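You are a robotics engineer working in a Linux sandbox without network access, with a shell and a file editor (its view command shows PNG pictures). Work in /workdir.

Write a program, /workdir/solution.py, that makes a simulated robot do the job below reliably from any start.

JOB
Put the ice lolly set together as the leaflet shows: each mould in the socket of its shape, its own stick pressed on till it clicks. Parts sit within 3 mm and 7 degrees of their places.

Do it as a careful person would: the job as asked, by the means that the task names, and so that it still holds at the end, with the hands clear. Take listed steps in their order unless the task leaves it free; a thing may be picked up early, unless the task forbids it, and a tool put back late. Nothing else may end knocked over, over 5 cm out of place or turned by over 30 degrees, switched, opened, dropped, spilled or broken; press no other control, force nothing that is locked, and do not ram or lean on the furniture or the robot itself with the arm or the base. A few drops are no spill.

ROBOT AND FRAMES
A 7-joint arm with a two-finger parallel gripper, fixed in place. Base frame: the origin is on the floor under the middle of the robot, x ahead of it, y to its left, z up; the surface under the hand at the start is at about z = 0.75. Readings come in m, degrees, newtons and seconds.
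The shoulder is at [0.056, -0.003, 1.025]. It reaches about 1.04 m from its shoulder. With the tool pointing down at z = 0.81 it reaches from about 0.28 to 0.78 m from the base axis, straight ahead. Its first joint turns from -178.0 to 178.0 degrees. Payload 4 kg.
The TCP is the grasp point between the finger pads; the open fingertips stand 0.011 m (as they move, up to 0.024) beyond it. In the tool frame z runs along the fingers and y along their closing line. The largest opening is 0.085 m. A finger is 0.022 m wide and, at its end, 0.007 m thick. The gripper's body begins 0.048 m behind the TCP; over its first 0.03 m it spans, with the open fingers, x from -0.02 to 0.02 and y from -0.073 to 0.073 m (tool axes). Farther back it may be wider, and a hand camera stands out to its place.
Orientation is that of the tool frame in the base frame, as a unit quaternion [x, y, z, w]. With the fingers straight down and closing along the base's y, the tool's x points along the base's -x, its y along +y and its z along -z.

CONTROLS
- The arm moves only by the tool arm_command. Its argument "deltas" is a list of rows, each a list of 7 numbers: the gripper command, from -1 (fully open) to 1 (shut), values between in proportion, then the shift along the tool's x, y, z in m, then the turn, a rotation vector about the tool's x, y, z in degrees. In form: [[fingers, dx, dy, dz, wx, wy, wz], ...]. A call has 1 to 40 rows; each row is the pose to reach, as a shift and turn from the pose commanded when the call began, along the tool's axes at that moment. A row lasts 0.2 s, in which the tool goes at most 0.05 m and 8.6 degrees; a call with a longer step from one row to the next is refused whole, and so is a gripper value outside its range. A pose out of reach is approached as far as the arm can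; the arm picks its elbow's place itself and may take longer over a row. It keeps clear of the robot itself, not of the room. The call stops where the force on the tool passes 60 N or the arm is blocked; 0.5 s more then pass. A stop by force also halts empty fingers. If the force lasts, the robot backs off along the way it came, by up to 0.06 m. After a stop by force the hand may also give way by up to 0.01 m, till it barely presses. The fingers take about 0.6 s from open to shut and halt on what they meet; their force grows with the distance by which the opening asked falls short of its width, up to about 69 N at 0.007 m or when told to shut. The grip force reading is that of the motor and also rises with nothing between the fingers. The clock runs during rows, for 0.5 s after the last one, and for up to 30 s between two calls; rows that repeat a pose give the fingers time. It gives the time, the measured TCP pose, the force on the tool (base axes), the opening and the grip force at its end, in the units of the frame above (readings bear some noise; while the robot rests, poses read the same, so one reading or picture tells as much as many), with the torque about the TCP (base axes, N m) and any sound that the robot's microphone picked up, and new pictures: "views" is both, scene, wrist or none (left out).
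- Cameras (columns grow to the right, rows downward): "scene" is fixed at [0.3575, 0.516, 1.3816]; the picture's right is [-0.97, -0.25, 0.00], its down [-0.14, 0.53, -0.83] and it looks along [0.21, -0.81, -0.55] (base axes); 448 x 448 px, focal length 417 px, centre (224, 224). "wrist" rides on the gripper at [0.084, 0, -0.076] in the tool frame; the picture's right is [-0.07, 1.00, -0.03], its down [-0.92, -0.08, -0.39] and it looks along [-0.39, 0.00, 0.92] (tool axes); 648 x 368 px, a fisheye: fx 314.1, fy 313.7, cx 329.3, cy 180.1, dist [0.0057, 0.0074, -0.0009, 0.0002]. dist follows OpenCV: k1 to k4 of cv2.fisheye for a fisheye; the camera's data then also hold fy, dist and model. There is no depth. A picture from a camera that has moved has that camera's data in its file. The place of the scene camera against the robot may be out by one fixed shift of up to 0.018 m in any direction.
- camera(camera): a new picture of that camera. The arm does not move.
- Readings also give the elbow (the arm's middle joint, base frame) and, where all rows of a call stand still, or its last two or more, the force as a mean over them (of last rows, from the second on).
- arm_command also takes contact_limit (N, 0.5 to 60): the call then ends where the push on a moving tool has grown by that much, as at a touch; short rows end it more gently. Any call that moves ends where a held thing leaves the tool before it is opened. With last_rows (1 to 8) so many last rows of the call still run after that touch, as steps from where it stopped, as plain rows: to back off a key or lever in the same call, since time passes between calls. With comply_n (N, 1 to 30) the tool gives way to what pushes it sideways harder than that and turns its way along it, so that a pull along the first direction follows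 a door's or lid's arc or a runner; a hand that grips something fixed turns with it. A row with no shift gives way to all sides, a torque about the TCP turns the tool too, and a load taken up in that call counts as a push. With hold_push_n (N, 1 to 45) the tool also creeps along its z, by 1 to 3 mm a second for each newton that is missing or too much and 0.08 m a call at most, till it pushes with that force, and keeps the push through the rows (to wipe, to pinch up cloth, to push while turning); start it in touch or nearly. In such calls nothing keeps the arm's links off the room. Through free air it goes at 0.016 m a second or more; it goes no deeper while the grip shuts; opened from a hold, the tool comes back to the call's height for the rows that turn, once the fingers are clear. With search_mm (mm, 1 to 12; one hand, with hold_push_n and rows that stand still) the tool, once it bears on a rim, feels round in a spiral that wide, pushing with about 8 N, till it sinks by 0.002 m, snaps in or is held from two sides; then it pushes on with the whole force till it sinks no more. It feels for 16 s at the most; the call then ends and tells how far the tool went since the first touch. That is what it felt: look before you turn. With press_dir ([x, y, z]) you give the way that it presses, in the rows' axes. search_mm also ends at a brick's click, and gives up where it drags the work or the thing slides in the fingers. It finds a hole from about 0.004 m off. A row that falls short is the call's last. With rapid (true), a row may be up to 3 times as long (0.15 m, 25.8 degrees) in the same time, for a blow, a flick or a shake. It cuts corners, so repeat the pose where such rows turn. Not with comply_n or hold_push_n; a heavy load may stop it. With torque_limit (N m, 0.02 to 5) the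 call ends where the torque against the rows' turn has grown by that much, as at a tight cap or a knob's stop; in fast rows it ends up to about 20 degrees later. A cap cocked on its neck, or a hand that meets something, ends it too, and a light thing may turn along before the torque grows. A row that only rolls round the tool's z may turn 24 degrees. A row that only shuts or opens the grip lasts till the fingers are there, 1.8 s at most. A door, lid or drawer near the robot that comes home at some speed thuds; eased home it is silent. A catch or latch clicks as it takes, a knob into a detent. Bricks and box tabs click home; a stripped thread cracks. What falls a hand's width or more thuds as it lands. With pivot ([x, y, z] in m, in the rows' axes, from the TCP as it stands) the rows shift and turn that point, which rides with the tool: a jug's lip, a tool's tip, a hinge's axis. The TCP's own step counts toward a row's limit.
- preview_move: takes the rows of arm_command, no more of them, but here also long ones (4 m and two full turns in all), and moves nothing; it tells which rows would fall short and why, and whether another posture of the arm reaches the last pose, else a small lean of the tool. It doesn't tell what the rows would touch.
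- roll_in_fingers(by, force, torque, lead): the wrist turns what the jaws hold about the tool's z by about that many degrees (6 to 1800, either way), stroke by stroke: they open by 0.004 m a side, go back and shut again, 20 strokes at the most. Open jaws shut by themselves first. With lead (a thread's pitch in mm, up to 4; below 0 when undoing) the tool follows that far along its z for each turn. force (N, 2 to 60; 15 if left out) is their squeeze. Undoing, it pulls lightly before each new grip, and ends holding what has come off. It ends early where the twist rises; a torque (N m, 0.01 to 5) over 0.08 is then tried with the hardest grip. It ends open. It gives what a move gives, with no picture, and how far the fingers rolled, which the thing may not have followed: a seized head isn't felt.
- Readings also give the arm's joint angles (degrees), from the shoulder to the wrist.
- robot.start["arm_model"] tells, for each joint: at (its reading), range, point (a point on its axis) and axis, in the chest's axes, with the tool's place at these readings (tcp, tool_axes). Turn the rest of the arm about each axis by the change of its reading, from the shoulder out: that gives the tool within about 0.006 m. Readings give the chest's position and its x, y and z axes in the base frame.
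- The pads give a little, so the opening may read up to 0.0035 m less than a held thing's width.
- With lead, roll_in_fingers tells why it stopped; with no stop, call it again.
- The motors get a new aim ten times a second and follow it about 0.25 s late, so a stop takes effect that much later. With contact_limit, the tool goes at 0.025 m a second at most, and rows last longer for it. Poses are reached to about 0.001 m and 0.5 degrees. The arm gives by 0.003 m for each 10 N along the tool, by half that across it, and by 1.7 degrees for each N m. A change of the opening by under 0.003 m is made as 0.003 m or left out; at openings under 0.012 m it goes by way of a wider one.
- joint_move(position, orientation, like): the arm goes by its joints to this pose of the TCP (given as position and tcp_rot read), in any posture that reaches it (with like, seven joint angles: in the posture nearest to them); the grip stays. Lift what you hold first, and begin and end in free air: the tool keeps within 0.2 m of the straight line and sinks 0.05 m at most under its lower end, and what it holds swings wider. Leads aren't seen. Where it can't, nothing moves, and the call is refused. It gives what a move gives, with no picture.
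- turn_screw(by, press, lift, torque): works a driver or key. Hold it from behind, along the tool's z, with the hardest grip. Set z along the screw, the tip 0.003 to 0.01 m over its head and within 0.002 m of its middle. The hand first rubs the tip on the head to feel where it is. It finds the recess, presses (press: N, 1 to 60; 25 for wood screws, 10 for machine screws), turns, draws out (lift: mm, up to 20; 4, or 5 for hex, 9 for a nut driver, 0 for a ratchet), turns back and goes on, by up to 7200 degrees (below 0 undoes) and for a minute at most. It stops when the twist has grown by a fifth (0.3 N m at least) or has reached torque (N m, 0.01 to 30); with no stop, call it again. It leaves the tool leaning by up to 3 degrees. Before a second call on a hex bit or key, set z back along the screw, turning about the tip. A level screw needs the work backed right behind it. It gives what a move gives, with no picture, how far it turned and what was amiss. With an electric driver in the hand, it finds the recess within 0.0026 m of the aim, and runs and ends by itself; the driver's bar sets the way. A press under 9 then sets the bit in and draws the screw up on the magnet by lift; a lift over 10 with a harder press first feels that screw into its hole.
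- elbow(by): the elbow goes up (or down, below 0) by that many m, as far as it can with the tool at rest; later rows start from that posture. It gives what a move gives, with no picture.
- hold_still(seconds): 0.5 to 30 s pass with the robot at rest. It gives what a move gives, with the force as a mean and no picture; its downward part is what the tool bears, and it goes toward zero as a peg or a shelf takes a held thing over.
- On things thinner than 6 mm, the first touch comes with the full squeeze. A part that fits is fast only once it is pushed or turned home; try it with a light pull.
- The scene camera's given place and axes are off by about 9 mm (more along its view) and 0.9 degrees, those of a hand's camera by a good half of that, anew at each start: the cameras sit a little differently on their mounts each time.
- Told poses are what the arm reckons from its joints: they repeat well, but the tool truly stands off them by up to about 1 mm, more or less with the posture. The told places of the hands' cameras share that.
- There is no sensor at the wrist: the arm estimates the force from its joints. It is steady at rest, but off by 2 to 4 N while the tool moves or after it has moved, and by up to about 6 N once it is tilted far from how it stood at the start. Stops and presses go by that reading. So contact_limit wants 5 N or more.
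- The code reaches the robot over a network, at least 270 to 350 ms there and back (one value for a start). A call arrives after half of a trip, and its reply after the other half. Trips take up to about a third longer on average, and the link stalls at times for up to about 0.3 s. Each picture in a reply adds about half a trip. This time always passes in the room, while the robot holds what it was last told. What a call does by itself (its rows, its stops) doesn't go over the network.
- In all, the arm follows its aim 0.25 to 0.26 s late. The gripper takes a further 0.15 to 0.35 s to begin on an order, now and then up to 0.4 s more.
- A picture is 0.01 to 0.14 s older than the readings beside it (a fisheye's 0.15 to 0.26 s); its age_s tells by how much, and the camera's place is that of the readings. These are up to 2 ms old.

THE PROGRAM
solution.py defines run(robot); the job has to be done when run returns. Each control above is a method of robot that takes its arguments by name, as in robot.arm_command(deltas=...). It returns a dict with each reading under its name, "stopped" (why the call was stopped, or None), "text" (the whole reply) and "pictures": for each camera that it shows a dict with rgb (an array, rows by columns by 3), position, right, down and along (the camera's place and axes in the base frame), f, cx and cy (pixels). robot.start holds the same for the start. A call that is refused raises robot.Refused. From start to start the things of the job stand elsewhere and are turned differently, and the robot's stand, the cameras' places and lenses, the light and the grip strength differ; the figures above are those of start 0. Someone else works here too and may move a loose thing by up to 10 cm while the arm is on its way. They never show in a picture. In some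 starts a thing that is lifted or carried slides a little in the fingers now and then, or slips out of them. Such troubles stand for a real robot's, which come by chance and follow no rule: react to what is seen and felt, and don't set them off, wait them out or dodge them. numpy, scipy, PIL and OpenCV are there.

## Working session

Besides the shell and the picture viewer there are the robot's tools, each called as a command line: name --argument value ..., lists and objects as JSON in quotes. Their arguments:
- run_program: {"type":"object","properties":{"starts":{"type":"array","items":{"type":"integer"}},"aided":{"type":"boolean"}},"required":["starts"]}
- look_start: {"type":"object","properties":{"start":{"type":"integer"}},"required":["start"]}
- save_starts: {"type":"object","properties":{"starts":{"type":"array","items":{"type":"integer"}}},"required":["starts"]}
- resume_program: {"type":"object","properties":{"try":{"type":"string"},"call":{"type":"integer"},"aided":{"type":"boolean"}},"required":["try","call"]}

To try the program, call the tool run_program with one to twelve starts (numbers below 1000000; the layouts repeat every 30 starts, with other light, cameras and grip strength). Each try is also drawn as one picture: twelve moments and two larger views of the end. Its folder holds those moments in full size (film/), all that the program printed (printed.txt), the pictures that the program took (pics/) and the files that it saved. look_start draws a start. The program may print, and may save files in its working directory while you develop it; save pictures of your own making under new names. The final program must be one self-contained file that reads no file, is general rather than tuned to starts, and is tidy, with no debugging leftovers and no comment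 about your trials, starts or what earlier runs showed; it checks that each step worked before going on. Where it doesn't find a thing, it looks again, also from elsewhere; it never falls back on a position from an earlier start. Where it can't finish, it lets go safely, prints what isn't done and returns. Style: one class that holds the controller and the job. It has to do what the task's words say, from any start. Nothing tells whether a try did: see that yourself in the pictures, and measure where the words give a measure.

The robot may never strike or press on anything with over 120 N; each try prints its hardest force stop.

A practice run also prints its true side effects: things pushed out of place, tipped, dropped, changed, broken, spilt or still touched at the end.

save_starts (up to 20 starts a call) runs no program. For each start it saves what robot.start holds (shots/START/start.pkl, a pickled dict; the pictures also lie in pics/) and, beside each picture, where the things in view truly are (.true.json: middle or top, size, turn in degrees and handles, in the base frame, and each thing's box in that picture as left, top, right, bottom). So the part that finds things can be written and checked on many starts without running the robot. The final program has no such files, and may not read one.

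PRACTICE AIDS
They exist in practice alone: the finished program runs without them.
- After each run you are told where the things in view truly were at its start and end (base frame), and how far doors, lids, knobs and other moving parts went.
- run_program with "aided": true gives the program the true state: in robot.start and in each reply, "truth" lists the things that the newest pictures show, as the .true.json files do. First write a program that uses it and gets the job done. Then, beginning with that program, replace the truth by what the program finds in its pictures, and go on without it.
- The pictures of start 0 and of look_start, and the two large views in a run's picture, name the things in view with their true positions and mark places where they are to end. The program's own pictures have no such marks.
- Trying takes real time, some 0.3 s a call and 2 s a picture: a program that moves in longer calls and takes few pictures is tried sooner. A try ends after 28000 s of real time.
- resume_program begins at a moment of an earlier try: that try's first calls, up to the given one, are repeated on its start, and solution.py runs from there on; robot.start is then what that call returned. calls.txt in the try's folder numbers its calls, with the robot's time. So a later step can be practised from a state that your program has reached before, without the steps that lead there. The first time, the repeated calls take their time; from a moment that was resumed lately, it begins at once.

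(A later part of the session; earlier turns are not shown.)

View /workdir/v/a.png

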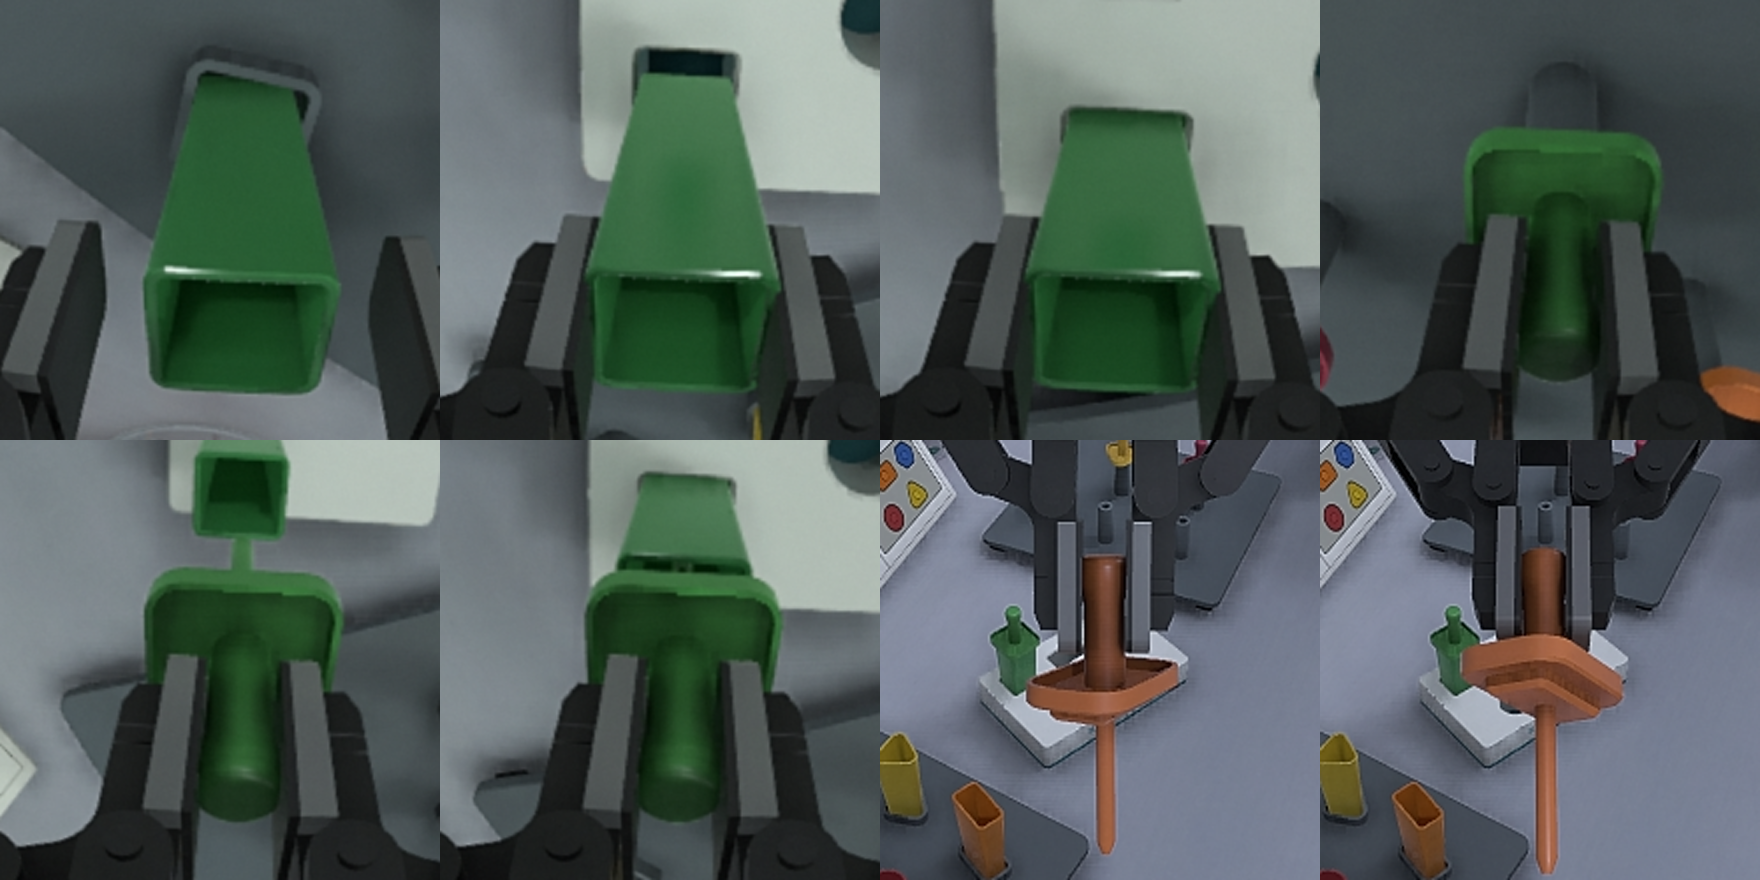

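```bash
cd /workdir; cat > leaf.py <<'E'
import pickle,cv2,numpy as np
ld=lambda i:pickle.load(open(f'shots/{i}/start.pkl','rb'))['pictures']['scene']['rgb'][:,:,::-1].copy()
up=lambda im:cv2.resize(im,None,fx=3,fy=3,interpolation=cv2.INTER_CUBIC)
W,H=420,297
def rect(i,c): return cv2.warpPerspective(up(ld(i)),cv2.getPerspectiveTransform(np.float32(c)*3,np.float32([[0,0],[W,0],[W,H],[0,H]])),(W,H))
S=cv2.SIFT_create(); F={i:S.detectAndCompute(up(ld(i)),None) for i in range(40)}
done={6:cv2.getPerspectiveTransform(np.float32([[250,75],[400,134],[347,260],[210,187]])*3,np.float32([[0,0],[W,0],[W,H],[0,H]]))}
q=[6]; best={}
while q:
    j=q.pop(0); pj=cv2.perspectiveTransform(np.float32([[k.pt for k in F[j][0]]]),done[j])[0]; m=(pj[:,0]>0)&(pj[:,0]<W)&(pj[:,1]>0)&(pj[:,1]<H)
    for i in range(40):
        if i in done: continue
        ms=[a for a,b in cv2.BFMatcher().knnMatch(F[j][1][m],F[i][1],2) if a.distance<0.8*b.distance]
        if len(ms)<10: continue
        Hh,inl=cv2.findHomography(np.float32([F[i][0][a.trainIdx].pt for a in ms]),pj[m][[a.queryIdx for a in ms]],cv2.RANSAC,3)
        if inl.sum()>=18: done[i]=Hh; q.append(i)
print(len(done))
o=[]
for i in range(40):
    im=cv2.warpPerspective(up(ld(i)),done[i],(W,H))[20:150,100:420] if i in done else np.zeros((130,320,3),np.uint8)
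    o.append(im)
cv2.imwrite('v/a.png',np.vstack([np.hstack(o[k:k+5]) for k in range(0,40,5)]))
from scipy.spatial.transform import Rotation as Rot
o=[]
for i in (10,4,1):
    d=pickle.load(open(f'shots/{i}/start.pkl','rb')); p=d['pictures']['scene']; R=Rot.from_quat(d['tcp_rot']).as_matrix()
    x,z=np.meshgrid(np.arange(-120,140,0.5),np.arange(-260,40,0.5))
    q=(np.stack([x,0*x,z],-1)/1000@R.T+d['position']-p['position'])@np.array([p['right'],p['down'],p['along']]).T
    uv=(q[...,:2]/q[...,2:]*p['f']+223.5).astype(np.float32); im=cv2.remap(ld(i),uv[...,0],uv[...,1],cv2.INTER_CUBIC); im=(255*(im/255.)**0.6).astype(np.uint8)
    for a in range(-100,140,50): cv2.line(im,((a+120)*2,0),((a+120)*2,600),(0,255,255) if a==0 else (0,160,0))
    for a in range(-250,40,50): cv2.line(im,(0,(a+260)*2),(520,(a+260)*2),(0,255,255) if a==0 else (0,160,0))
    o.append(im)
cv2.imwrite('v/b.png',np.hstack(o))
C=[]
for i in range(40):
    d=pickle.load(open(f'shots/{i}/start.pkl','rb')); p=d['pictures']['wrist']; R=Rot.from_quat(d['tcp_rot']).as_matrix()
    C.append(np.r_[R.T@(p['position']-d['position']),R.T@p['along'],p['f'],p['cx'],p['cy'],p['rgb'].shape[:2],d['joint angles'],d['chest position']])
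np.set_printoptions(suppress=True,precision=3,linewidth=200); print(np.min(C,0)); print(np.max(C,0))
E
python3 leaf.py
```

```text
40
[   0.074   -0.006   -0.082   -0.506   -0.054    0.863  314.1    304.8    173.5    368.     648.     -69.6    -45.1    -79.9     69.2    -30.2     70.6   -161.      -0.      -0.       1.024]
[  0.086   0.006  -0.075  -0.355   0.066   0.935 361.6   343.4   195.    368.    648.    125.4    35.3    96.6    92.6    44.5    97.5   154.8     0.      0.      1.025]
```

View /workdir/v/a.png

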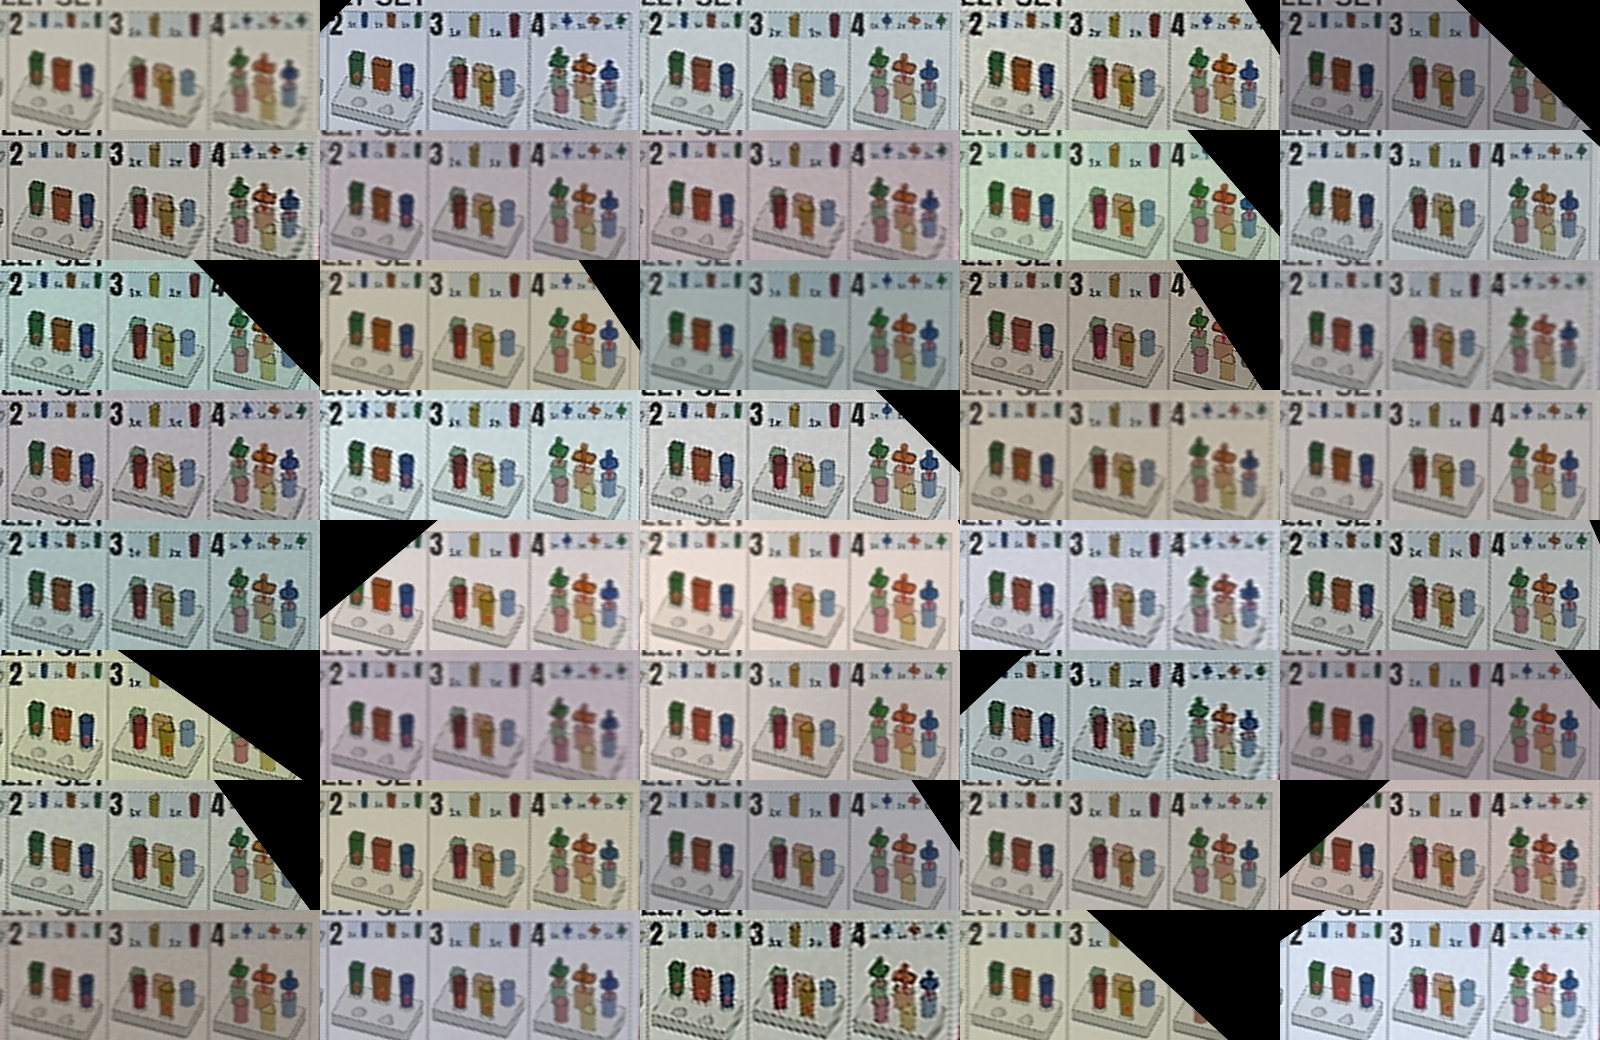

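View /workdir/v/b.png

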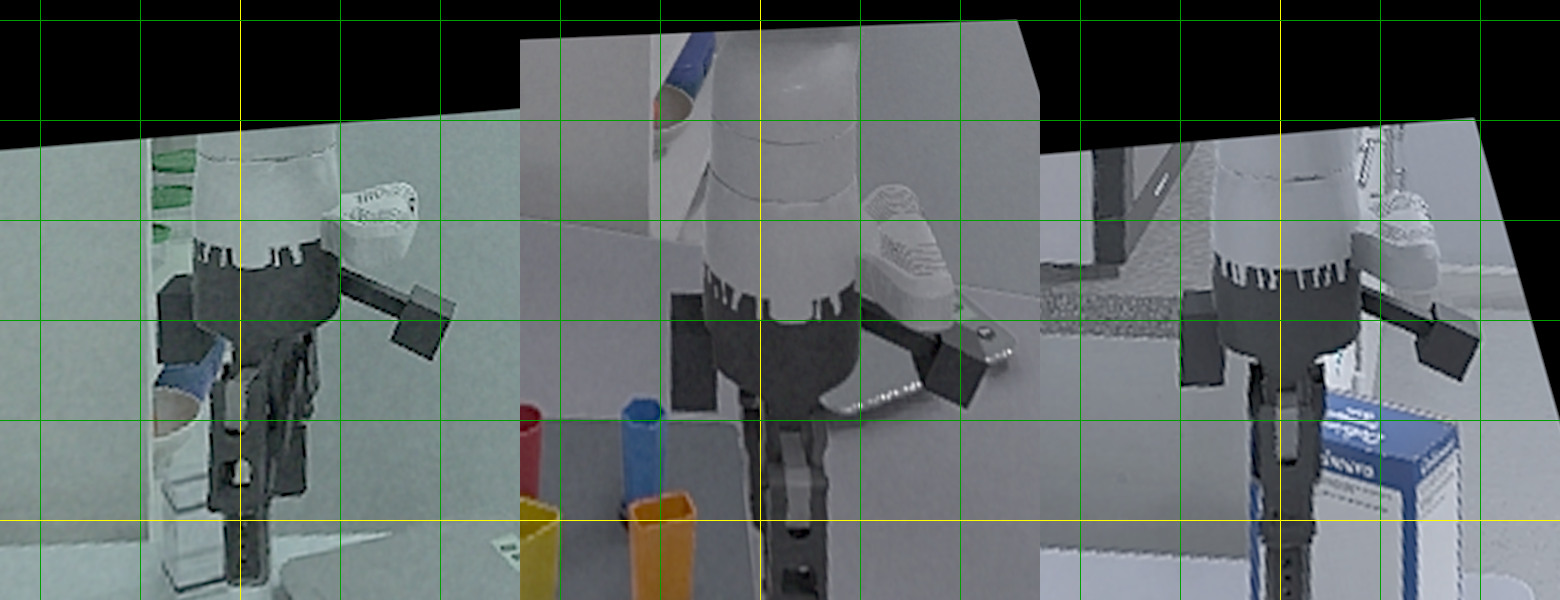

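```bash
cd /workdir
cat > survey_dev.py <<'E'
import numpy as np, pickle
from scipy.spatial.transform import Rotation
UP=np.array([0,0,1.])
def unit(v): return v/np.linalg.norm(v,axis=-1,keepdims=True)
class S:
    def __init__(s,robot):
        s.robot=robot; s.state=robot.start; s.log=[]
        m=robot.start['arm_model']; P=np.array(m['point'])*1000
        s.shoulder=np.array(robot.start['chest position'])*1000+[P[0,0],P[0,1],P[1,2]]
        s.links=[np.linalg.norm(a-b) for a,b in ((P[3],P[1]),(P[5],P[3]),(np.array(m['tcp'])*1000,P[5]))]
    def tool(s):
        T=np.eye(4); T[:3,:3]=Rotation.from_quat(s.state['tcp_rot']).as_matrix(); T[:3,3]=np.array(s.state['position'])*1000; return T
    def arm(s,p,z):
        a,b,c=s.links; w=p-c*z-s.shoulder; d=np.linalg.norm(w); u=w/d; n=unit(UP-u*u[2])
        al=min((a*a-b*b+d*d)/(2*d),a); e=u*al+n*np.sqrt(a*a-al*al); return e,w
    def pose(s,p,z,roll):
        e,w=s.arm(p,z); f=w-e; x=Rotation.from_rotvec(-z*roll,degrees=True).apply(unit(f-z*(f@z)))
        T=np.eye(4); T[:3]=np.c_[x,np.cross(z,x),z,p]; return T
    def joints(s,T):
        z=T[:3,2]; e,w=s.arm(T[:3,3],z); f=unit(w-e); ang=lambda a,b:np.arccos(np.clip(unit(a)@unit(b),-1,1))
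        return np.degrees([np.arctan2(w[1],w[0]),np.arctan2(e[:2]@unit(w[:2]),e[2]),0,ang(e,f),0,ang(f,z),np.arctan2(f@T[:3,1],f@T[:3,0])])
    def go(s,G,tag=None):
        T=s.tool(); r0,r1=s.joints(T)[6],s.joints(G)[6]
        n=1
        while True:
            P=[T]+[s.pose(T[:3,3]*(1-t)+G[:3,3]*t,unit(T[:3,2]*(1-t)+G[:3,2]*t),r0*(1-t)+r1*t) for t in np.arange(1,n+1)/n]
            w=max(max(np.linalg.norm(a[:3,3]-b[:3,3])/45,Rotation.from_matrix(a[:3,:3].T@b[:3,:3]).magnitude()/0.135) for a,b in zip(P,P[1:]))
            if w<=1: break
            n=int(n*w)+1
        P=P[1:]+[G]*3
        for i in range(0,len(P),18):
            D=[np.linalg.inv(T)@p for p in P[i:i+18]]; T=P[i:i+18][-1]; kw={'views':'wrist'} if i+18>=len(P) and tag else {}
            s.state=s.robot.arm_command(deltas=[[-1,*map(float,d[:3,3]/1000),*map(float,Rotation.from_matrix(d[:3,:3]).as_rotvec(degrees=True))] for d in D],**kw)
        err=np.linalg.norm(s.tool()[:3,3]-G[:3,3])
        if err>4 or s.state['stopped'] or abs(s.state['joint angles'][2])>25: print(tag,err.round(1),s.state['stopped'],s.state['joint angles'],s.joints(G).round())
        if tag: s.state['tag']=tag; s.log.append(s.state)
def run(robot):
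    s=S(robot); T=s.tool(); n=5
    s.state=robot.arm_command(deltas=[[-1,0,0,-(1150-T[2,3])/1000*k/n,0,0,0] for k in range(1,n+1)])
    def station(az,r,lean):
        a=np.radians(az); o=np.array([np.cos(a),np.sin(a),0]); l=np.radians(lean)
        return s.pose(s.shoulder+o*r+UP*165,o*np.sin(l)-UP*np.cos(l),0)
    St=[station(a,330+35*(-1)**i,24) for i,a in enumerate(np.linspace(-58,42,6))]+[station(a,570+35*(-1)**i,27) for i,a in enumerate(np.linspace(42,-54,7))]
    s.state=robot.joint_move(position=list(St[0][:3,3]/1000),orientation=list(Rotation.from_matrix(St[0][:3,:3]).as_quat()),like=list(s.joints(St[0])))
    for G in St: s.go(G,'survey')
    t={t['name']:t for t in robot.start['truth']}['lolly stand']; c=np.array(t['centre'])*1000+[0,0,17]
    o=unit((c-s.shoulder)*[1,1,0]); side=np.cross(UP,o)
    for roll,lo,ls,h in ((-120,0.35,0,310),(120,0.35,0,310),(80,0.2,-0.1,130),(0,0.35,0,110),(-80,0.2,0.1,130)):
        z=unit(o*lo+side*ls-UP); G=s.pose(c-z*h,z,roll); G[:3,3]-=G[:3,0]*(110-h)*0.45; G[2,3]=max(G[2,3],c[2]+h*0.95); s.go(G,'stand')
    pickle.dump((robot.start,s.log),open('log.pkl','wb'))
E
cat > solution.py <<'E'
import sys; sys.path.insert(0,'/workdir')
from survey_dev import run
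E
```

```text
(no output)
```

run_program --starts '[6,29]' --aided true

```text
start 6: the program ran to its end; ended at 67 s after 21 calls; force stops 0; side effects: none; picture: runs/007_start6/film.png
truly, at the start (base frame, m): lolly stand middle [0.587, -0.143, 0.756], turned 71.0 degrees; round lolly mould middle [0.663, 0.131, 0.799], turned -156.0 degrees; square lolly mould middle [0.687, 0.036, 0.799], turned 5.0 degrees; flat lolly mould middle [0.53, 0.104, 0.799], turned 133.0 degrees; hexagon lolly mould middle [0.584, 0.181, 0.799], turned -93.0 degrees; triangle lolly mould middle [0.606, 0.057, 0.799], turned -67.0 degrees; round lolly stick middle [0.455, -0.561, 0.809], turned -105.0 degrees; square lolly stick middle [0.466, -0.468, 0.809], turned -130.0 degrees; flat lolly stick middle [0.553, -0.482, 0.809], turned -65.0 degrees; hexagon lolly stick middle [0.628, -0.522, 0.809], turned -90.0 degrees; triangle lolly stick middle [0.547, -0.576, 0.809], turned -125.0 degrees; spray bottle middle [0.371, -0.129, 0.875], turned 63.0 degrees; mould board middle [0.629, 0.127, 0.755], turned -117.0 degrees; kitchen roll middle [0.304, -0.299, 0.855], turned 67.0 degrees
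truly, at the end (base frame, m): lolly stand middle [0.587, -0.143, 0.756], turned 71.0 degrees; round lolly mould middle [0.663, 0.131, 0.799], turned -156.0 degrees; square lolly mould middle [0.687, 0.036, 0.799], turned 5.0 degrees; flat lolly mould middle [0.53, 0.104, 0.799], turned 133.0 degrees; hexagon lolly mould middle [0.584, 0.181, 0.799], turned -93.0 degrees; triangle lolly mould middle [0.606, 0.057, 0.799], turned -67.0 degrees; round lolly stick middle [0.455, -0.561, 0.809], turned -105.0 degrees; square lolly stick middle [0.466, -0.468, 0.809], turned -130.0 degrees; flat lolly stick middle [0.553, -0.482, 0.809], turned -65.0 degrees; hexagon lolly stick middle [0.628, -0.522, 0.809], turned -90.0 degrees; triangle lolly stick middle [0.547, -0.576, 0.809], turned -125.0 degrees; spray bottle middle [0.371, -0.129, 0.875], turned 63.0 degrees; kitchen roll middle [0.304, -0.299, 0.855], turned 67.0 degrees; lolly leaflet middle [0.868, -0.226, 0.873], turned -99.0 degrees; mould board middle [0.629, 0.127, 0.755], turned -117.0 degrees; stick board middle [0.525, -0.551, 0.774], turned -105.0 degrees
survey 0.6 None [24.8, 24.2, -30.7, 58.9, 16.5, 73.1, -9.5] [42. 21.  0. 60.  0. 72.  0.]
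survey 0.9 None [6.5, 12.8, -25.9, 72.9, 7.9, 68.6, -5.2] [26. 11.  0. 74.  0. 68. -0.]
stand 0.9 None [2.5, 33.1, 37.0, 98.1, -36.7, 49.8, -55.9] [-22.  30.   0.  97.   0.  43. -79.]

start 29: the program crashed; ended at 2 s after 2 calls; force stops 0; side effects: none; picture: runs/007_start29/film.png
truly, at the start (base frame, m): lolly stand middle [0.626, 0.192, 0.767], turned -123.0 degrees; round lolly mould middle [0.578, 0.563, 0.817], turned 160.0 degrees; square lolly mould middle [0.661, 0.484, 0.817], turned -158.0 degrees; flat lolly mould middle [0.463, 0.455, 0.817], turned 165.0 degrees; hexagon lolly mould middle [0.47, 0.564, 0.817], turned 147.0 degrees; triangle lolly mould middle [0.567, 0.455, 0.817], turned -35.0 degrees; round lolly stick middle [0.669, -0.139, 0.828], turned -72.0 degrees; square lolly stick middle [0.62, -0.042, 0.828], turned -97.0 degrees; flat lolly stick middle [0.714, 0.0, 0.828], turned -32.0 degrees; hexagon lolly stick middle [0.796, 0.012, 0.827], turned -163.0 degrees; triangle lolly stick middle [0.768, -0.095, 0.828], turned -92.0 degrees; washing-up liquid middle [0.394, -0.014, 0.844], turned 13.0 degrees
truly, at the end (base frame, m): lolly stand middle [0.626, 0.192, 0.767], turned -123.0 degrees; round lolly mould middle [0.578, 0.563, 0.817], turned 160.0 degrees; square lolly mould middle [0.661, 0.484, 0.817], turned -158.0 degrees; flat lolly mould middle [0.463, 0.455, 0.817], turned 165.0 degrees; hexagon lolly mould middle [0.47, 0.564, 0.817], turned 147.0 degrees; triangle lolly mould middle [0.567, 0.455, 0.817], turned -35.0 degrees; round lolly stick middle [0.669, -0.139, 0.828], turned -72.0 degrees; square lolly stick middle [0.62, -0.042, 0.828], turned -97.0 degrees; flat lolly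 stick middle [0.714, 0.0, 0.828], turned -32.0 degrees; hexagon lolly stick middle [0.796, 0.012, 0.827], turned -163.0 degrees; triangle lolly stick middle [0.768, -0.095, 0.828], turned -92.0 degrees
Traceback (most recent call last):
  File "/workdir/survey_dev.py", line 44, in run
    s.state=robot.joint_move(position=list(St[0][:3,3]/1000),orientation=list(Rotation.from_matrix(St[0][:3,:3]).as_quat()),like=list(s.joints(St[0])))
            ~~~~~~~~~~~~~~~~^^^^^^^^^^^^^^^^^^^^^^^^^^^^^^^^^^^^^^^^^^^^^^^^^^^^^^^^^^^^^^^^^^^^^^^^^^^^^^^^^^^^^^^^^^^^^^^^^^^^^^^^^^^^^^^^^^^^^^^^^^^
Refused: it found no way there; nothing moved
```

```bash
cd /workdir; python3 -c "
import pickle
for i in range(40):
    d=pickle.load(open(f'shots/{i}/start.pkl','rb')); j=d['joint angles']
    if abs(j[2])>40 or j[1]<10: print(i,d['position'],j,d['elbow'])
"; python3 -c "
import pickle,cv2,numpy as np
s,L=pickle.load(open('runs/007_start6/log.pkl','rb'))
ims=[cv2.resize(r['pictures']['wrist']['rgb'][:,:,::-1],None,fx=0.7,fy=0.7,interpolation=cv2.INTER_AREA) for r in L]
ims=[ims[i] for i in (0,1,2,3,7,9,10,12,13,15,16,17)]
cv2.imwrite('v/a.png',np.vstack([np.hstack(ims[k:k+4]) for k in (0,4,8)]))
"
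```

```text
2 [0.4366, -0.0307, 1.0876] [54.9, 30.4, 96.6, 90.5, -30.2, 92.8, -138.9] [0.1959, 0.1721, 1.384]
4 [0.4572, 0.0499, 1.0479] [-36.4, 24.4, -63.8, 89.6, 22.1, 79.9, 150.9] [0.19, -0.1069, 1.41]
6 [0.4356, 0.0413, 1.0744] [-46.5, 26.7, -79.9, 89.5, 26.4, 85.8, 145.8] [0.179, -0.1399, 1.4027]
7 [0.5138, -0.0453, 1.0067] [23.7, 25.6, 44.8, 87.5, -18.5, 74.5, -156.8] [0.233, 0.0679, 1.402]
9 [0.4335, 0.1529, 1.0939] [-20.8, 23.4, -64.8, 81.9, 21.0, 87.8, 137.1] [0.2081, -0.0659, 1.4129]
10 [0.4601, -0.013, 1.064] [125.4, -44.5, 79.2, 90.3, 43.9, 97.2, 136.6] [0.2371, -0.2308, 1.329]
11 [0.4498, 0.1808, 1.0254] [-3.1, 22.7, -40.3, 87.9, 15.0, 75.0, 141.1] [0.2181, -0.015, 1.415]
13 [0.5403, 0.0558, 1.0168] [-23.7, 34.8, -54.0, 78.0, 27.9, 81.0, 150.5] [0.2731, -0.102, 1.3732]
15 [0.2713, -0.2608, 1.1164] [-49.1, 2.9, 2.3, 90.6, -0.1, 86.5, -128.6] [0.0701, -0.02, 1.445]
17 [0.4649, -0.1706, 1.0192] [7.4, 22.4, 44.1, 89.1, -16.0, 74.9, -141.3] [0.224, 0.014, 1.412]
22 [0.4559, 0.0585, 1.077] [-34.9, 22.7, -63.3, 85.3, 20.2, 84.3, 151.4] [0.1842, -0.097, 1.4149]
27 [0.5434, 0.0174, 0.9973] [-28.1, 35.3, -52.6, 80.6, 28.1, 77.6, 154.8] [0.267, -0.1189, 1.371]
30 [0.4559, -0.0629, 1.0631] [118.4, -45.1, 78.7, 90.5, 44.5, 97.5, 143.2] [0.209, -0.2529, 1.3261]
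33 [0.5039, 0.0233, 1.0687] [-34.1, 30.1, -62.8, 78.4, 26.5, 87.1, 153.4] [0.226, -0.1229, 1.392]
35 [0.4673, 0.1042, 1.0919] [-27.7, 28.0, -69.1, 79.2, 26.1, 89.9, 141.1] [0.2259, -0.0981, 1.399]
37 [0.5398, 0.0613, 1.0162] [-23.2, 35.0, -54.2, 78.1, 28.1, 80.9, 149.7] [0.2748, -0.1011, 1.373]
```

View /workdir/v/a.png

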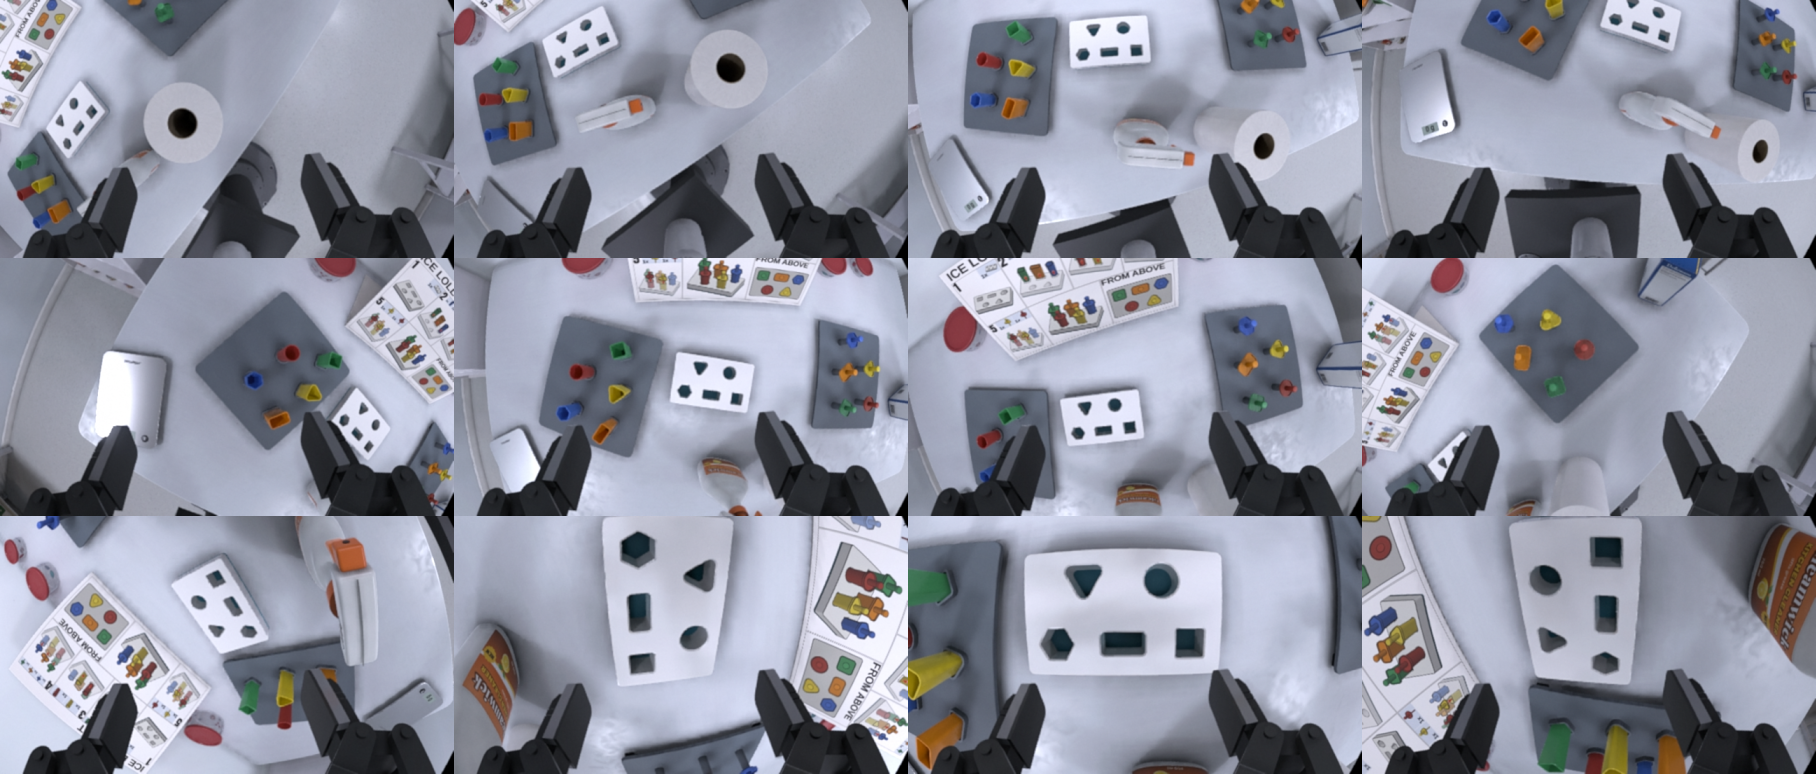

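```bash
cd /workdir; python3 - <<'E'
s=open('survey_dev.py').read()
s=s.replace("""        n=1
        while True:""","""        r0+=360*round((s.state['joint angles'][6]-r0)/360)
        n=1
        while True:""")
s=s.replace("""    s.state=robot.joint_move(position=list(St[0][:3,3]/1000),orientation=list(Rotation.from_matrix(St[0][:3,:3]).as_quat()),like=list(s.joints(St[0])))
""","""    H=station(np.degrees(np.arctan2(T[1,3],T[0,3]-60)),450,24); s.go(H); print(s.state['joint angles'],s.joints(H).round())
    try: s.state=robot.joint_move(position=list(H[:3,3]/1000),orientation=list(Rotation.from_matrix(H[:3,:3]).as_quat()),like=list(s.joints(H))); print(s.state['joint angles'])
    except robot.Refused as e: print(e)
""")
s=s.replace("abs(s.state['joint angles'][2])>25","abs(s.state['joint angles'][2])>55")
open('survey_dev.py','w').write(s)
E
```

```text
(no output)
```

run_program --starts '[10,29,30,2]' --aided true

```text
start 10: the program ran to its end; ended at 73 s after 23 calls; force stops 0; side effects: none; picture: runs/008_start10/film.png
truly, at the start (base frame, m): lolly stand middle [0.599, -0.122, 0.77], turned -170.0 degrees; round lolly mould middle [0.571, 0.212, 0.814], turned 150.0 degrees; square lolly mould middle [0.708, 0.087, 0.814], turned -87.0 degrees; flat lolly mould middle [0.533, 0.123, 0.814], turned 145.0 degrees; hexagon lolly mould middle [0.662, 0.179, 0.814], turned -107.0 degrees; triangle lolly mould middle [0.62, 0.091, 0.814], turned -48.0 degrees; round lolly stick middle [0.486, -0.359, 0.824], turned 139.0 degrees; square lolly stick middle [0.484, -0.271, 0.825], turned -130.0 degrees; flat lolly stick middle [0.575, -0.285, 0.825], turned -65.0 degrees; hexagon lolly stick middle [0.654, -0.325, 0.825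], turned -90.0 degrees; triangle lolly stick middle [0.57, -0.383, 0.825], turned -125.0 degrees; mould board middle [0.629, 0.168, 0.768], turned -105.0 degrees
truly, at the end (base frame, m): lolly stand middle [0.599, -0.122, 0.77], turned -170.0 degrees; round lolly mould middle [0.571, 0.212, 0.814], turned 150.0 degrees; square lolly mould middle [0.708, 0.087, 0.814], turned -87.0 degrees; flat lolly mould middle [0.533, 0.123, 0.814], turned 145.0 degrees; hexagon lolly mould middle [0.662, 0.179, 0.814], turned -107.0 degrees; triangle lolly mould middle [0.62, 0.091, 0.814], turned -48.0 degrees; round lolly stick middle [0.486, -0.359, 0.824], turned 139.0 degrees; square lolly stick middle [0.484, -0.271, 0.825], turned -130.0 degrees; flat lolly stick middle [0.575, -0.285, 0.825], turned -65.0 degrees; hexagon lolly stick middle [0.654, -0.325, 0.825], turned -90.0 degrees; triangle lolly stick middle [0.57, -0.383, 0.825], turned -125.0 degrees; stick board middle [0.546, -0.357, 0.788], turned -105.0 degrees; lolly leaflet middle [0.887, -0.147, 0.886], turned -94.0 degrees; mould board middle [0.629, 0.168, 0.768], turned -105.0 degrees
None 0.6 None [100.6, 0.7, 106.4, 85.3, -2.4, 70.9, 4.1] [-2.  1.  0. 84.  0. 71. -0.]
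[100.6, 0.7, 106.4, 85.3, -2.4, 70.9, 4.1] [-2.  1.  0. 84.  0. 71. -0.]
[89.3, -1.3, 91.8, 85.0, 0.9, 71.1, 0.8]
survey 0.7 None [8.3, 26.5, 56.8, 60.9, -31.1, 77.1, 18.2] [-22.  21.   0.  60.   0.  72.  -0.]
survey 1.0 None [7.9, 16.3, 65.4, 75.4, -22.9, 71.5, 17.8] [-38.  11.   0.  74.   0.  68.  -0.]
survey 1.3 None [-20.9, 28.3, 63.7, 61.1, -35.2, 78.6, 20.4] [-54.  21.   0.  60.   0.  72.  -0.]
stand 0.9 None [49.6, 25.3, 108.1, 103.7, -39.3, 72.6, -67.4] [ -27.    1.    0.  102.    0.   58. -104.]
stand 0.7 None [104.6, 0.9, 107.5, 103.3, 2.2, 58.2, 108.9] [  2.   1.   0. 102.   0.  58. 104.]
stand 0.7 None [144.1, -35.4, 137.6, 95.3, 40.1, 53.2, 56.3] [-6. 30.  0. 94.  0. 46. 79.]
stand 0.5 None [142.5, -29.1, 150.0, 108.2, 28.8, 29.4, -23.1] [-13.  26.   0. 107.   0.  27.  -0.]
stand 0.5 None [138.3, -32.3, 149.8, 95.3, 13.0, 45.6, -95.0] [-19.  30.   0.  94.   0.  46. -79.]

start 29: the program ran to its end; ended at 69 s after 24 calls; force stops 0; side effects: none; picture: runs/008_start29/film.png
truly, at the start (base frame, m): lolly stand middle [0.626, 0.192, 0.767], turned -123.0 degrees; round lolly mould middle [0.578, 0.563, 0.817], turned 160.0 degrees; square lolly mould middle [0.661, 0.484, 0.817], turned -158.0 degrees; flat lolly mould middle [0.463, 0.455, 0.817], turned 165.0 degrees; hexagon lolly mould middle [0.47, 0.564, 0.817], turned 147.0 degrees; triangle lolly mould middle [0.567, 0.455, 0.817], turned -35.0 degrees; round lolly stick middle [0.669, -0.139, 0.828], turned -72.0 degrees; square lolly stick middle [0.62, -0.042, 0.828], turned -97.0 degrees; flat lolly stick middle [0.714, 0.0, 0.828], turned -32.0 degrees; hexagon lolly stick middle [0.796, 0.012, 0.827], turned -163.0 degrees; triangle lolly stick middle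 [0.768, -0.095, 0.828], turned -92.0 degrees; washing-up liquid middle [0.394, -0.014, 0.844], turned 13.0 degrees
truly, at the end (base frame, m): lolly stand middle [0.626, 0.192, 0.767], turned -123.0 degrees; round lolly mould middle [0.578, 0.563, 0.817], turned 160.0 degrees; square lolly mould middle [0.661, 0.484, 0.817], turned -158.0 degrees; flat lolly mould middle [0.463, 0.455, 0.817], turned 165.0 degrees; hexagon lolly mould middle [0.47, 0.564, 0.817], turned 147.0 degrees; triangle lolly mould middle [0.567, 0.455, 0.817], turned -35.0 degrees; round lolly stick middle [0.669, -0.139, 0.828], turned -72.0 degrees; square lolly stick middle [0.62, -0.042, 0.828], turned -97.0 degrees; flat lolly stick middle [0.714, 0.0, 0.828], turned -32.0 degrees; hexagon lolly stick middle [0.796, 0.012, 0.827], turned -163.0 degrees; triangle lolly stick middle [0.768, -0.095, 0.828], turned -92.0 degrees; washing-up liquid middle [0.394, -0.014, 0.844], turned 13.0 degrees; stick board middle [0.731, -0.085, 0.788], turned -72.0 degrees; lolly leaflet middle [0.931, 0.29, 0.881], turned -77.0 degrees; mould board middle [0.548, 0.538, 0.765], turned -85.0 degrees
[58.0, 1.5, 3.5, 83.6, -0.4, 70.9, 0.6] [55.  1.  0. 84.  0. 71.  0.]
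[58.0, 1.5, 3.5, 83.6, -0.4, 70.9, 0.6]

start 30: the program ran to its end; ended at 74 s after 23 calls; force stops 0; side effects: none; picture: runs/008_start30/film.png
truly, at the start (base frame, m): lolly stand middle [0.621, -0.172, 0.767], turned 95.0 degrees; round lolly mould middle [0.523, -0.54, 0.811], turned 76.0 degrees; square lolly mould middle [0.428, -0.502, 0.811], turned -128.0 degrees; flat lolly mould middle [0.583, -0.413, 0.811], turned -175.0 degrees; hexagon lolly mould middle [0.613, -0.505, 0.811], turned 23.0 degrees; triangle lolly mould middle [0.497, -0.447, 0.811], turned 167.0 degrees; round lolly stick middle [0.72, 0.112, 0.821], turned 88.0 degrees; square lolly stick middle [0.538, 0.032, 0.82], turned 94.0 degrees; flat lolly stick middle [0.64, 0.009, 0.821], turned 128.0 degrees; hexagon lolly stick middle [0.715, 0.02, 0.82], turned 152.0 degrees; triangle lolly stick middle [0.624, 0.105, 0.821], turned 68.0 degrees; washing-up liquid middle [0.304, -0.308, 0.846], turned -86.0 degrees; stick board middle [0.652, 0.085, 0.785], turned 88.0 degrees
truly, at the end (base frame, m): lolly stand middle [0.621, -0.172, 0.767], turned 95.0 degrees; round lolly mould middle [0.523, -0.54, 0.811], turned 76.0 degrees; square lolly mould middle [0.428, -0.502, 0.811], turned -128.0 degrees; flat lolly mould middle [0.583, -0.413, 0.811], turned -175.0 degrees; hexagon lolly mould middle [0.613, -0.505, 0.811], turned 23.0 degrees; triangle lolly mould middle [0.497, -0.447, 0.811], turned 167.0 degrees; round lolly stick middle [0.72, 0.112, 0.821], turned 88.0 degrees; square lolly stick middle [0.538, 0.032, 0.82], turned 94.0 degrees; flat lolly stick middle [0.64, 0.009, 0.821], turned 128.0 degrees; hexagon lolly stick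 middle [0.715, 0.02, 0.82], turned 152.0 degrees; triangle lolly stick middle [0.624, 0.105, 0.821], turned 68.0 degrees; lolly leaflet middle [0.888, -0.24, 0.883], turned -100.0 degrees; washing-up liquid middle [0.304, -0.308, 0.846], turned -86.0 degrees; stick board middle [0.652, 0.085, 0.785], turned 88.0 degrees; mould board middle [0.54, -0.51, 0.765], turned 117.0 degrees; large lid middle [0.924, 0.094, 0.816], turned -80.0 degrees
truly, parts that move: kitchen scale tare button slides from 0 (shut) to 2 (open) mm: -0 at the start, -0 to -0 on the way, -0 at the end
None 0.7 None [97.4, -0.4, 109.2, 84.9, -1.0, 71.2, 2.9] [-9.  1.  0. 84.  0. 71.  0.]
[97.4, -0.4, 109.2, 84.9, -1.0, 71.2, 2.9] [-9.  1.  0. 84.  0. 71.  0.]
[80.0, -1.7, 88.8, 85.1, 1.9, 71.0, 0.0]
survey 1.1 None [4.5, 15.1, 58.9, 74.9, -19.2, 70.9, 14.3] [-38.  11.   0.  74.   0.  68.  -0.]
survey 0.7 None [-22.6, 27.0, 59.1, 61.3, -32.4, 77.1, 19.4] [-54.  21.   0.  60.   0.  72.   0.]
stand 1.2 None [37.4, 22.0, 93.4, 99.0, -36.0, 69.0, -74.6] [ -30.    6.    0.   98.    0.   58. -105.]
stand 0.3 None [20.0, 41.6, 60.0, 102.2, -57.2, 47.2, 47.8] [-17.  30.   0. 101.   0.  29.   0.]
stand 0.2 None [15.0, 51.5, 73.6, 88.6, -62.4, 74.7, -40.5] [-23.  34.   0.  87.   0.  49. -79.]

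start 2: the program ran to its end; ended at 73 s after 23 calls; force stops 0; side effects: none; picture: runs/008_start2/film.png
truly, at the start (base frame, m): lolly stand middle [0.559, -0.303, 0.763], turned -3.0 degrees; round lolly mould middle [0.549, -0.607, 0.813], turned -137.0 degrees; square lolly mould middle [0.363, -0.52, 0.813], turned 20.0 degrees; flat lolly mould middle [0.559, -0.5, 0.813], turned -17.0 degrees; hexagon lolly mould middle [0.442, -0.601, 0.813], turned -14.0 degrees; triangle lolly mould middle [0.457, -0.495, 0.813], turned 143.0 degrees; round lolly stick middle [0.679, -0.062, 0.824], turned 11.0 degrees; square lolly stick middle [0.712, 0.059, 0.824], turned -92.0 degrees; flat lolly stick middle [0.592, -0.044, 0.824], turned 114.0 degrees; hexagon lolly stick middle [0.506, 0.004, 0.824], turned 89.0 degrees; triangle lolly stick middle [0.601, 0.065, 0.824], turned 54.0 degrees; stick board middle [0.626, 0.035, 0.784], turned 74.0 degrees; washing-up liquid middle [0.313, -0.271, 0.841], turned 57.0 degrees
truly, at the end (base frame, m): lolly stand middle [0.559, -0.303, 0.763], turned -3.0 degrees; round lolly mould middle [0.549, -0.607, 0.813], turned -137.0 degrees; square lolly mould middle [0.363, -0.52, 0.813], turned 20.0 degrees; flat lolly mould middle [0.559, -0.5, 0.813], turned -17.0 degrees; hexagon lolly mould middle [0.442, -0.601, 0.813], turned -14.0 degrees; triangle lolly mould middle [0.457, -0.495, 0.813], turned 143.0 degrees; round lolly stick middle [0.679, -0.062, 0.824], turned 11.0 degrees; square lolly stick middle [0.712, 0.059, 0.824], turned -92.0 degrees; flat lolly stick middle [0.592, -0.044, 0.824], turned 114.0 degrees; hexagon lolly stick middle [0.506, 0.004, 0.824], turned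 89.0 degrees; triangle lolly stick middle [0.601, 0.065, 0.824], turned 54.0 degrees; washing-up liquid middle [0.313, -0.271, 0.841], turned 57.0 degrees; mould board middle [0.473, -0.579, 0.762], turned 93.0 degrees; lolly leaflet middle [0.863, -0.386, 0.878], turned -104.0 degrees; stick board middle [0.626, 0.035, 0.784], turned 74.0 degrees
None 0.4 None [54.7, 0.4, 61.3, 84.9, -1.4, 71.1, 2.0] [-5.  1.  0. 84.  0. 71. -0.]
[54.7, 0.4, 61.3, 84.9, -1.4, 71.1, 2.0] [-5.  1.  0. 84.  0. 71. -0.]
[78.9, -1.6, 83.4, 85.4, 1.7, 70.7, -0.1]
survey 1.0 None [6.9, 15.6, 62.9, 75.6, -21.3, 70.8, 16.0] [-38.  11.   0.  74.   0.  68.  -0.]
survey 0.5 None [-22.1, 28.1, 61.7, 60.5, -34.3, 78.8, 20.0] [-54.  21.   0.  60.   0.  72.  -0.]
stand 1.4 None [23.5, 25.7, 97.9, 100.4, -40.4, 70.9, -70.2] [ -44.    6.    0.   99.    0.   57. -105.]
stand 0.5 None [7.0, 42.3, 61.6, 103.6, -59.3, 46.9, 49.5] [-31.  30.   0. 102.   0.  28.  -0.]
stand 1.0 None [1.2, 51.9, 74.2, 89.9, -63.2, 74.6, -39.6] [-37.  34.   0.  88.   0.  48. -79.]
```

```bash
cd /workdir; cat > solution.py <<'E'
import sys; sys.path.insert(0,'/workdir')
from survey_dev import *
def run(robot):
    s=S(robot); T=s.tool(); n=5
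    s.state=robot.arm_command(deltas=[[-1,0,0,-(1150-T[2,3])/1000*k/n,0,0,0] for k in range(1,n+1)])
    def station(az,r,lean):
        a=np.radians(az); o=np.array([np.cos(a),np.sin(a),0]); l=np.radians(lean)
        return s.pose(s.shoulder+o*r+UP*165,o*np.sin(l)-UP*np.cos(l),0)
    def jm(H):
        try: s.state=robot.joint_move(position=list(H[:3,3]/1000),orientation=list(Rotation.from_matrix(H[:3,:3]).as_quat()),like=list(s.joints(H))); print('jm',s.state['joint angles'],s.state['clock'])
        except robot.Refused as e: print(e)
    def el():
        s.state=robot.elbow(by=0.2); print('elbow',s.state['joint angles'],s.state['clock'],s.state['position'],s.state['stopped'])
    H=station(-5,600,27); s.go(H); print(s.state['joint angles']); el(); jm(H)
    H=station(-5,450,24); s.go(H); el(); H=station(-5,600,27); s.go(H); print(s.state['joint angles']); jm(H); el()
    H=station(-55,600,27); s.go(H); print(s.state['joint angles']); el(); jm(H)
E
```

```text
(no output)
```

run_program --starts '[10]' --aided true

```text
start 10: the program ran to its end; ended at 33 s after 13 calls; force stops 0; side effects: none; picture: runs/009_start10/film.png
truly, at the start (base frame, m): lolly stand middle [0.599, -0.122, 0.77], turned -170.0 degrees; round lolly mould middle [0.571, 0.212, 0.814], turned 150.0 degrees; square lolly mould middle [0.708, 0.087, 0.814], turned -87.0 degrees; flat lolly mould middle [0.533, 0.123, 0.814], turned 145.0 degrees; hexagon lolly mould middle [0.662, 0.179, 0.814], turned -107.0 degrees; triangle lolly mould middle [0.62, 0.091, 0.814], turned -48.0 degrees; round lolly stick middle [0.486, -0.359, 0.824], turned 139.0 degrees; square lolly stick middle [0.484, -0.271, 0.825], turned -130.0 degrees; flat lolly stick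 middle [0.575, -0.285, 0.825], turned -65.0 degrees; hexagon lolly stick middle [0.654, -0.325, 0.825], turned -90.0 degrees; triangle lolly stick middle [0.57, -0.383, 0.825], turned -125.0 degrees; mould board middle [0.629, 0.168, 0.768], turned -105.0 degrees
truly, at the end (base frame, m): lolly stand middle [0.599, -0.122, 0.77], turned -170.0 degrees; flat lolly mould middle [0.533, 0.123, 0.814], turned 145.0 degrees; triangle lolly mould middle [0.62, 0.091, 0.814], turned -48.0 degrees; round lolly stick middle [0.486, -0.359, 0.824], turned 139.0 degrees; square lolly stick middle [0.484, -0.271, 0.825], turned -130.0 degrees; flat lolly stick middle [0.575, -0.285, 0.825], turned -65.0 degrees; hexagon lolly stick middle [0.654, -0.325, 0.825], turned -90.0 degrees; triangle lolly stick middle [0.57, -0.383, 0.825], turned -125.0 degrees; spray bottle middle [0.41, -0.651, 0.888], turned 109.0 degrees
None 0.9 None [143.1, -26.0, 127.0, 62.4, 27.6, 74.2, -14.5] [-5. 21.  0. 61.  0. 72. -0.]
[143.1, -26.0, 127.0, 62.4, 27.6, 74.2, -14.5]
elbow [148.6, -23.5, 139.1, 62.1, 19.9, 72.6, -9.9] 10.5 [0.6574, -0.053, 1.1898] None
jm [-4.5, 20.7, 1.1, 60.5, -0.6, 71.8, 0.3] 18.4
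elbow [-5.0, 1.3, 0.5, 84.1, -0.4, 70.4, 0.8] 21.8 [0.5081, -0.0394, 1.1884] None
[-4.3, 20.7, 1.4, 60.5, -0.6, 71.8, 0.4]
jm [-4.3, 20.7, 1.4, 60.5, -0.6, 71.8, 0.4] 25.1
elbow [-4.3, 20.7, 1.4, 60.5, -0.6, 71.8, 0.4] 26.2 [0.6577, -0.053, 1.1901] None
[-42.5, 21.0, 21.2, 61.5, -10.6, 71.9, 6.6]
elbow [-42.4, 21.0, 21.2, 61.5, -10.5, 71.9, 6.6] 31.2 [0.4057, -0.4915, 1.1884] None
jm [-54.5, 20.5, 1.3, 60.9, -0.8, 71.5, 0.8] 33.1
```

```bash
cd /workdir; sed -i 's/T\[0,3\]-60)),450,24); s.go(H); print(s.state\[.joint angles.\],s.joints(H).round())/T[0,3]-60)),600,27); s.go(H)/' survey_dev.py; grep -c "600,27" survey_dev.py; cat > solution.py <<'E'
import sys; sys.path.insert(0,'/workdir')
from survey_dev import run
E
```

```text
1
```

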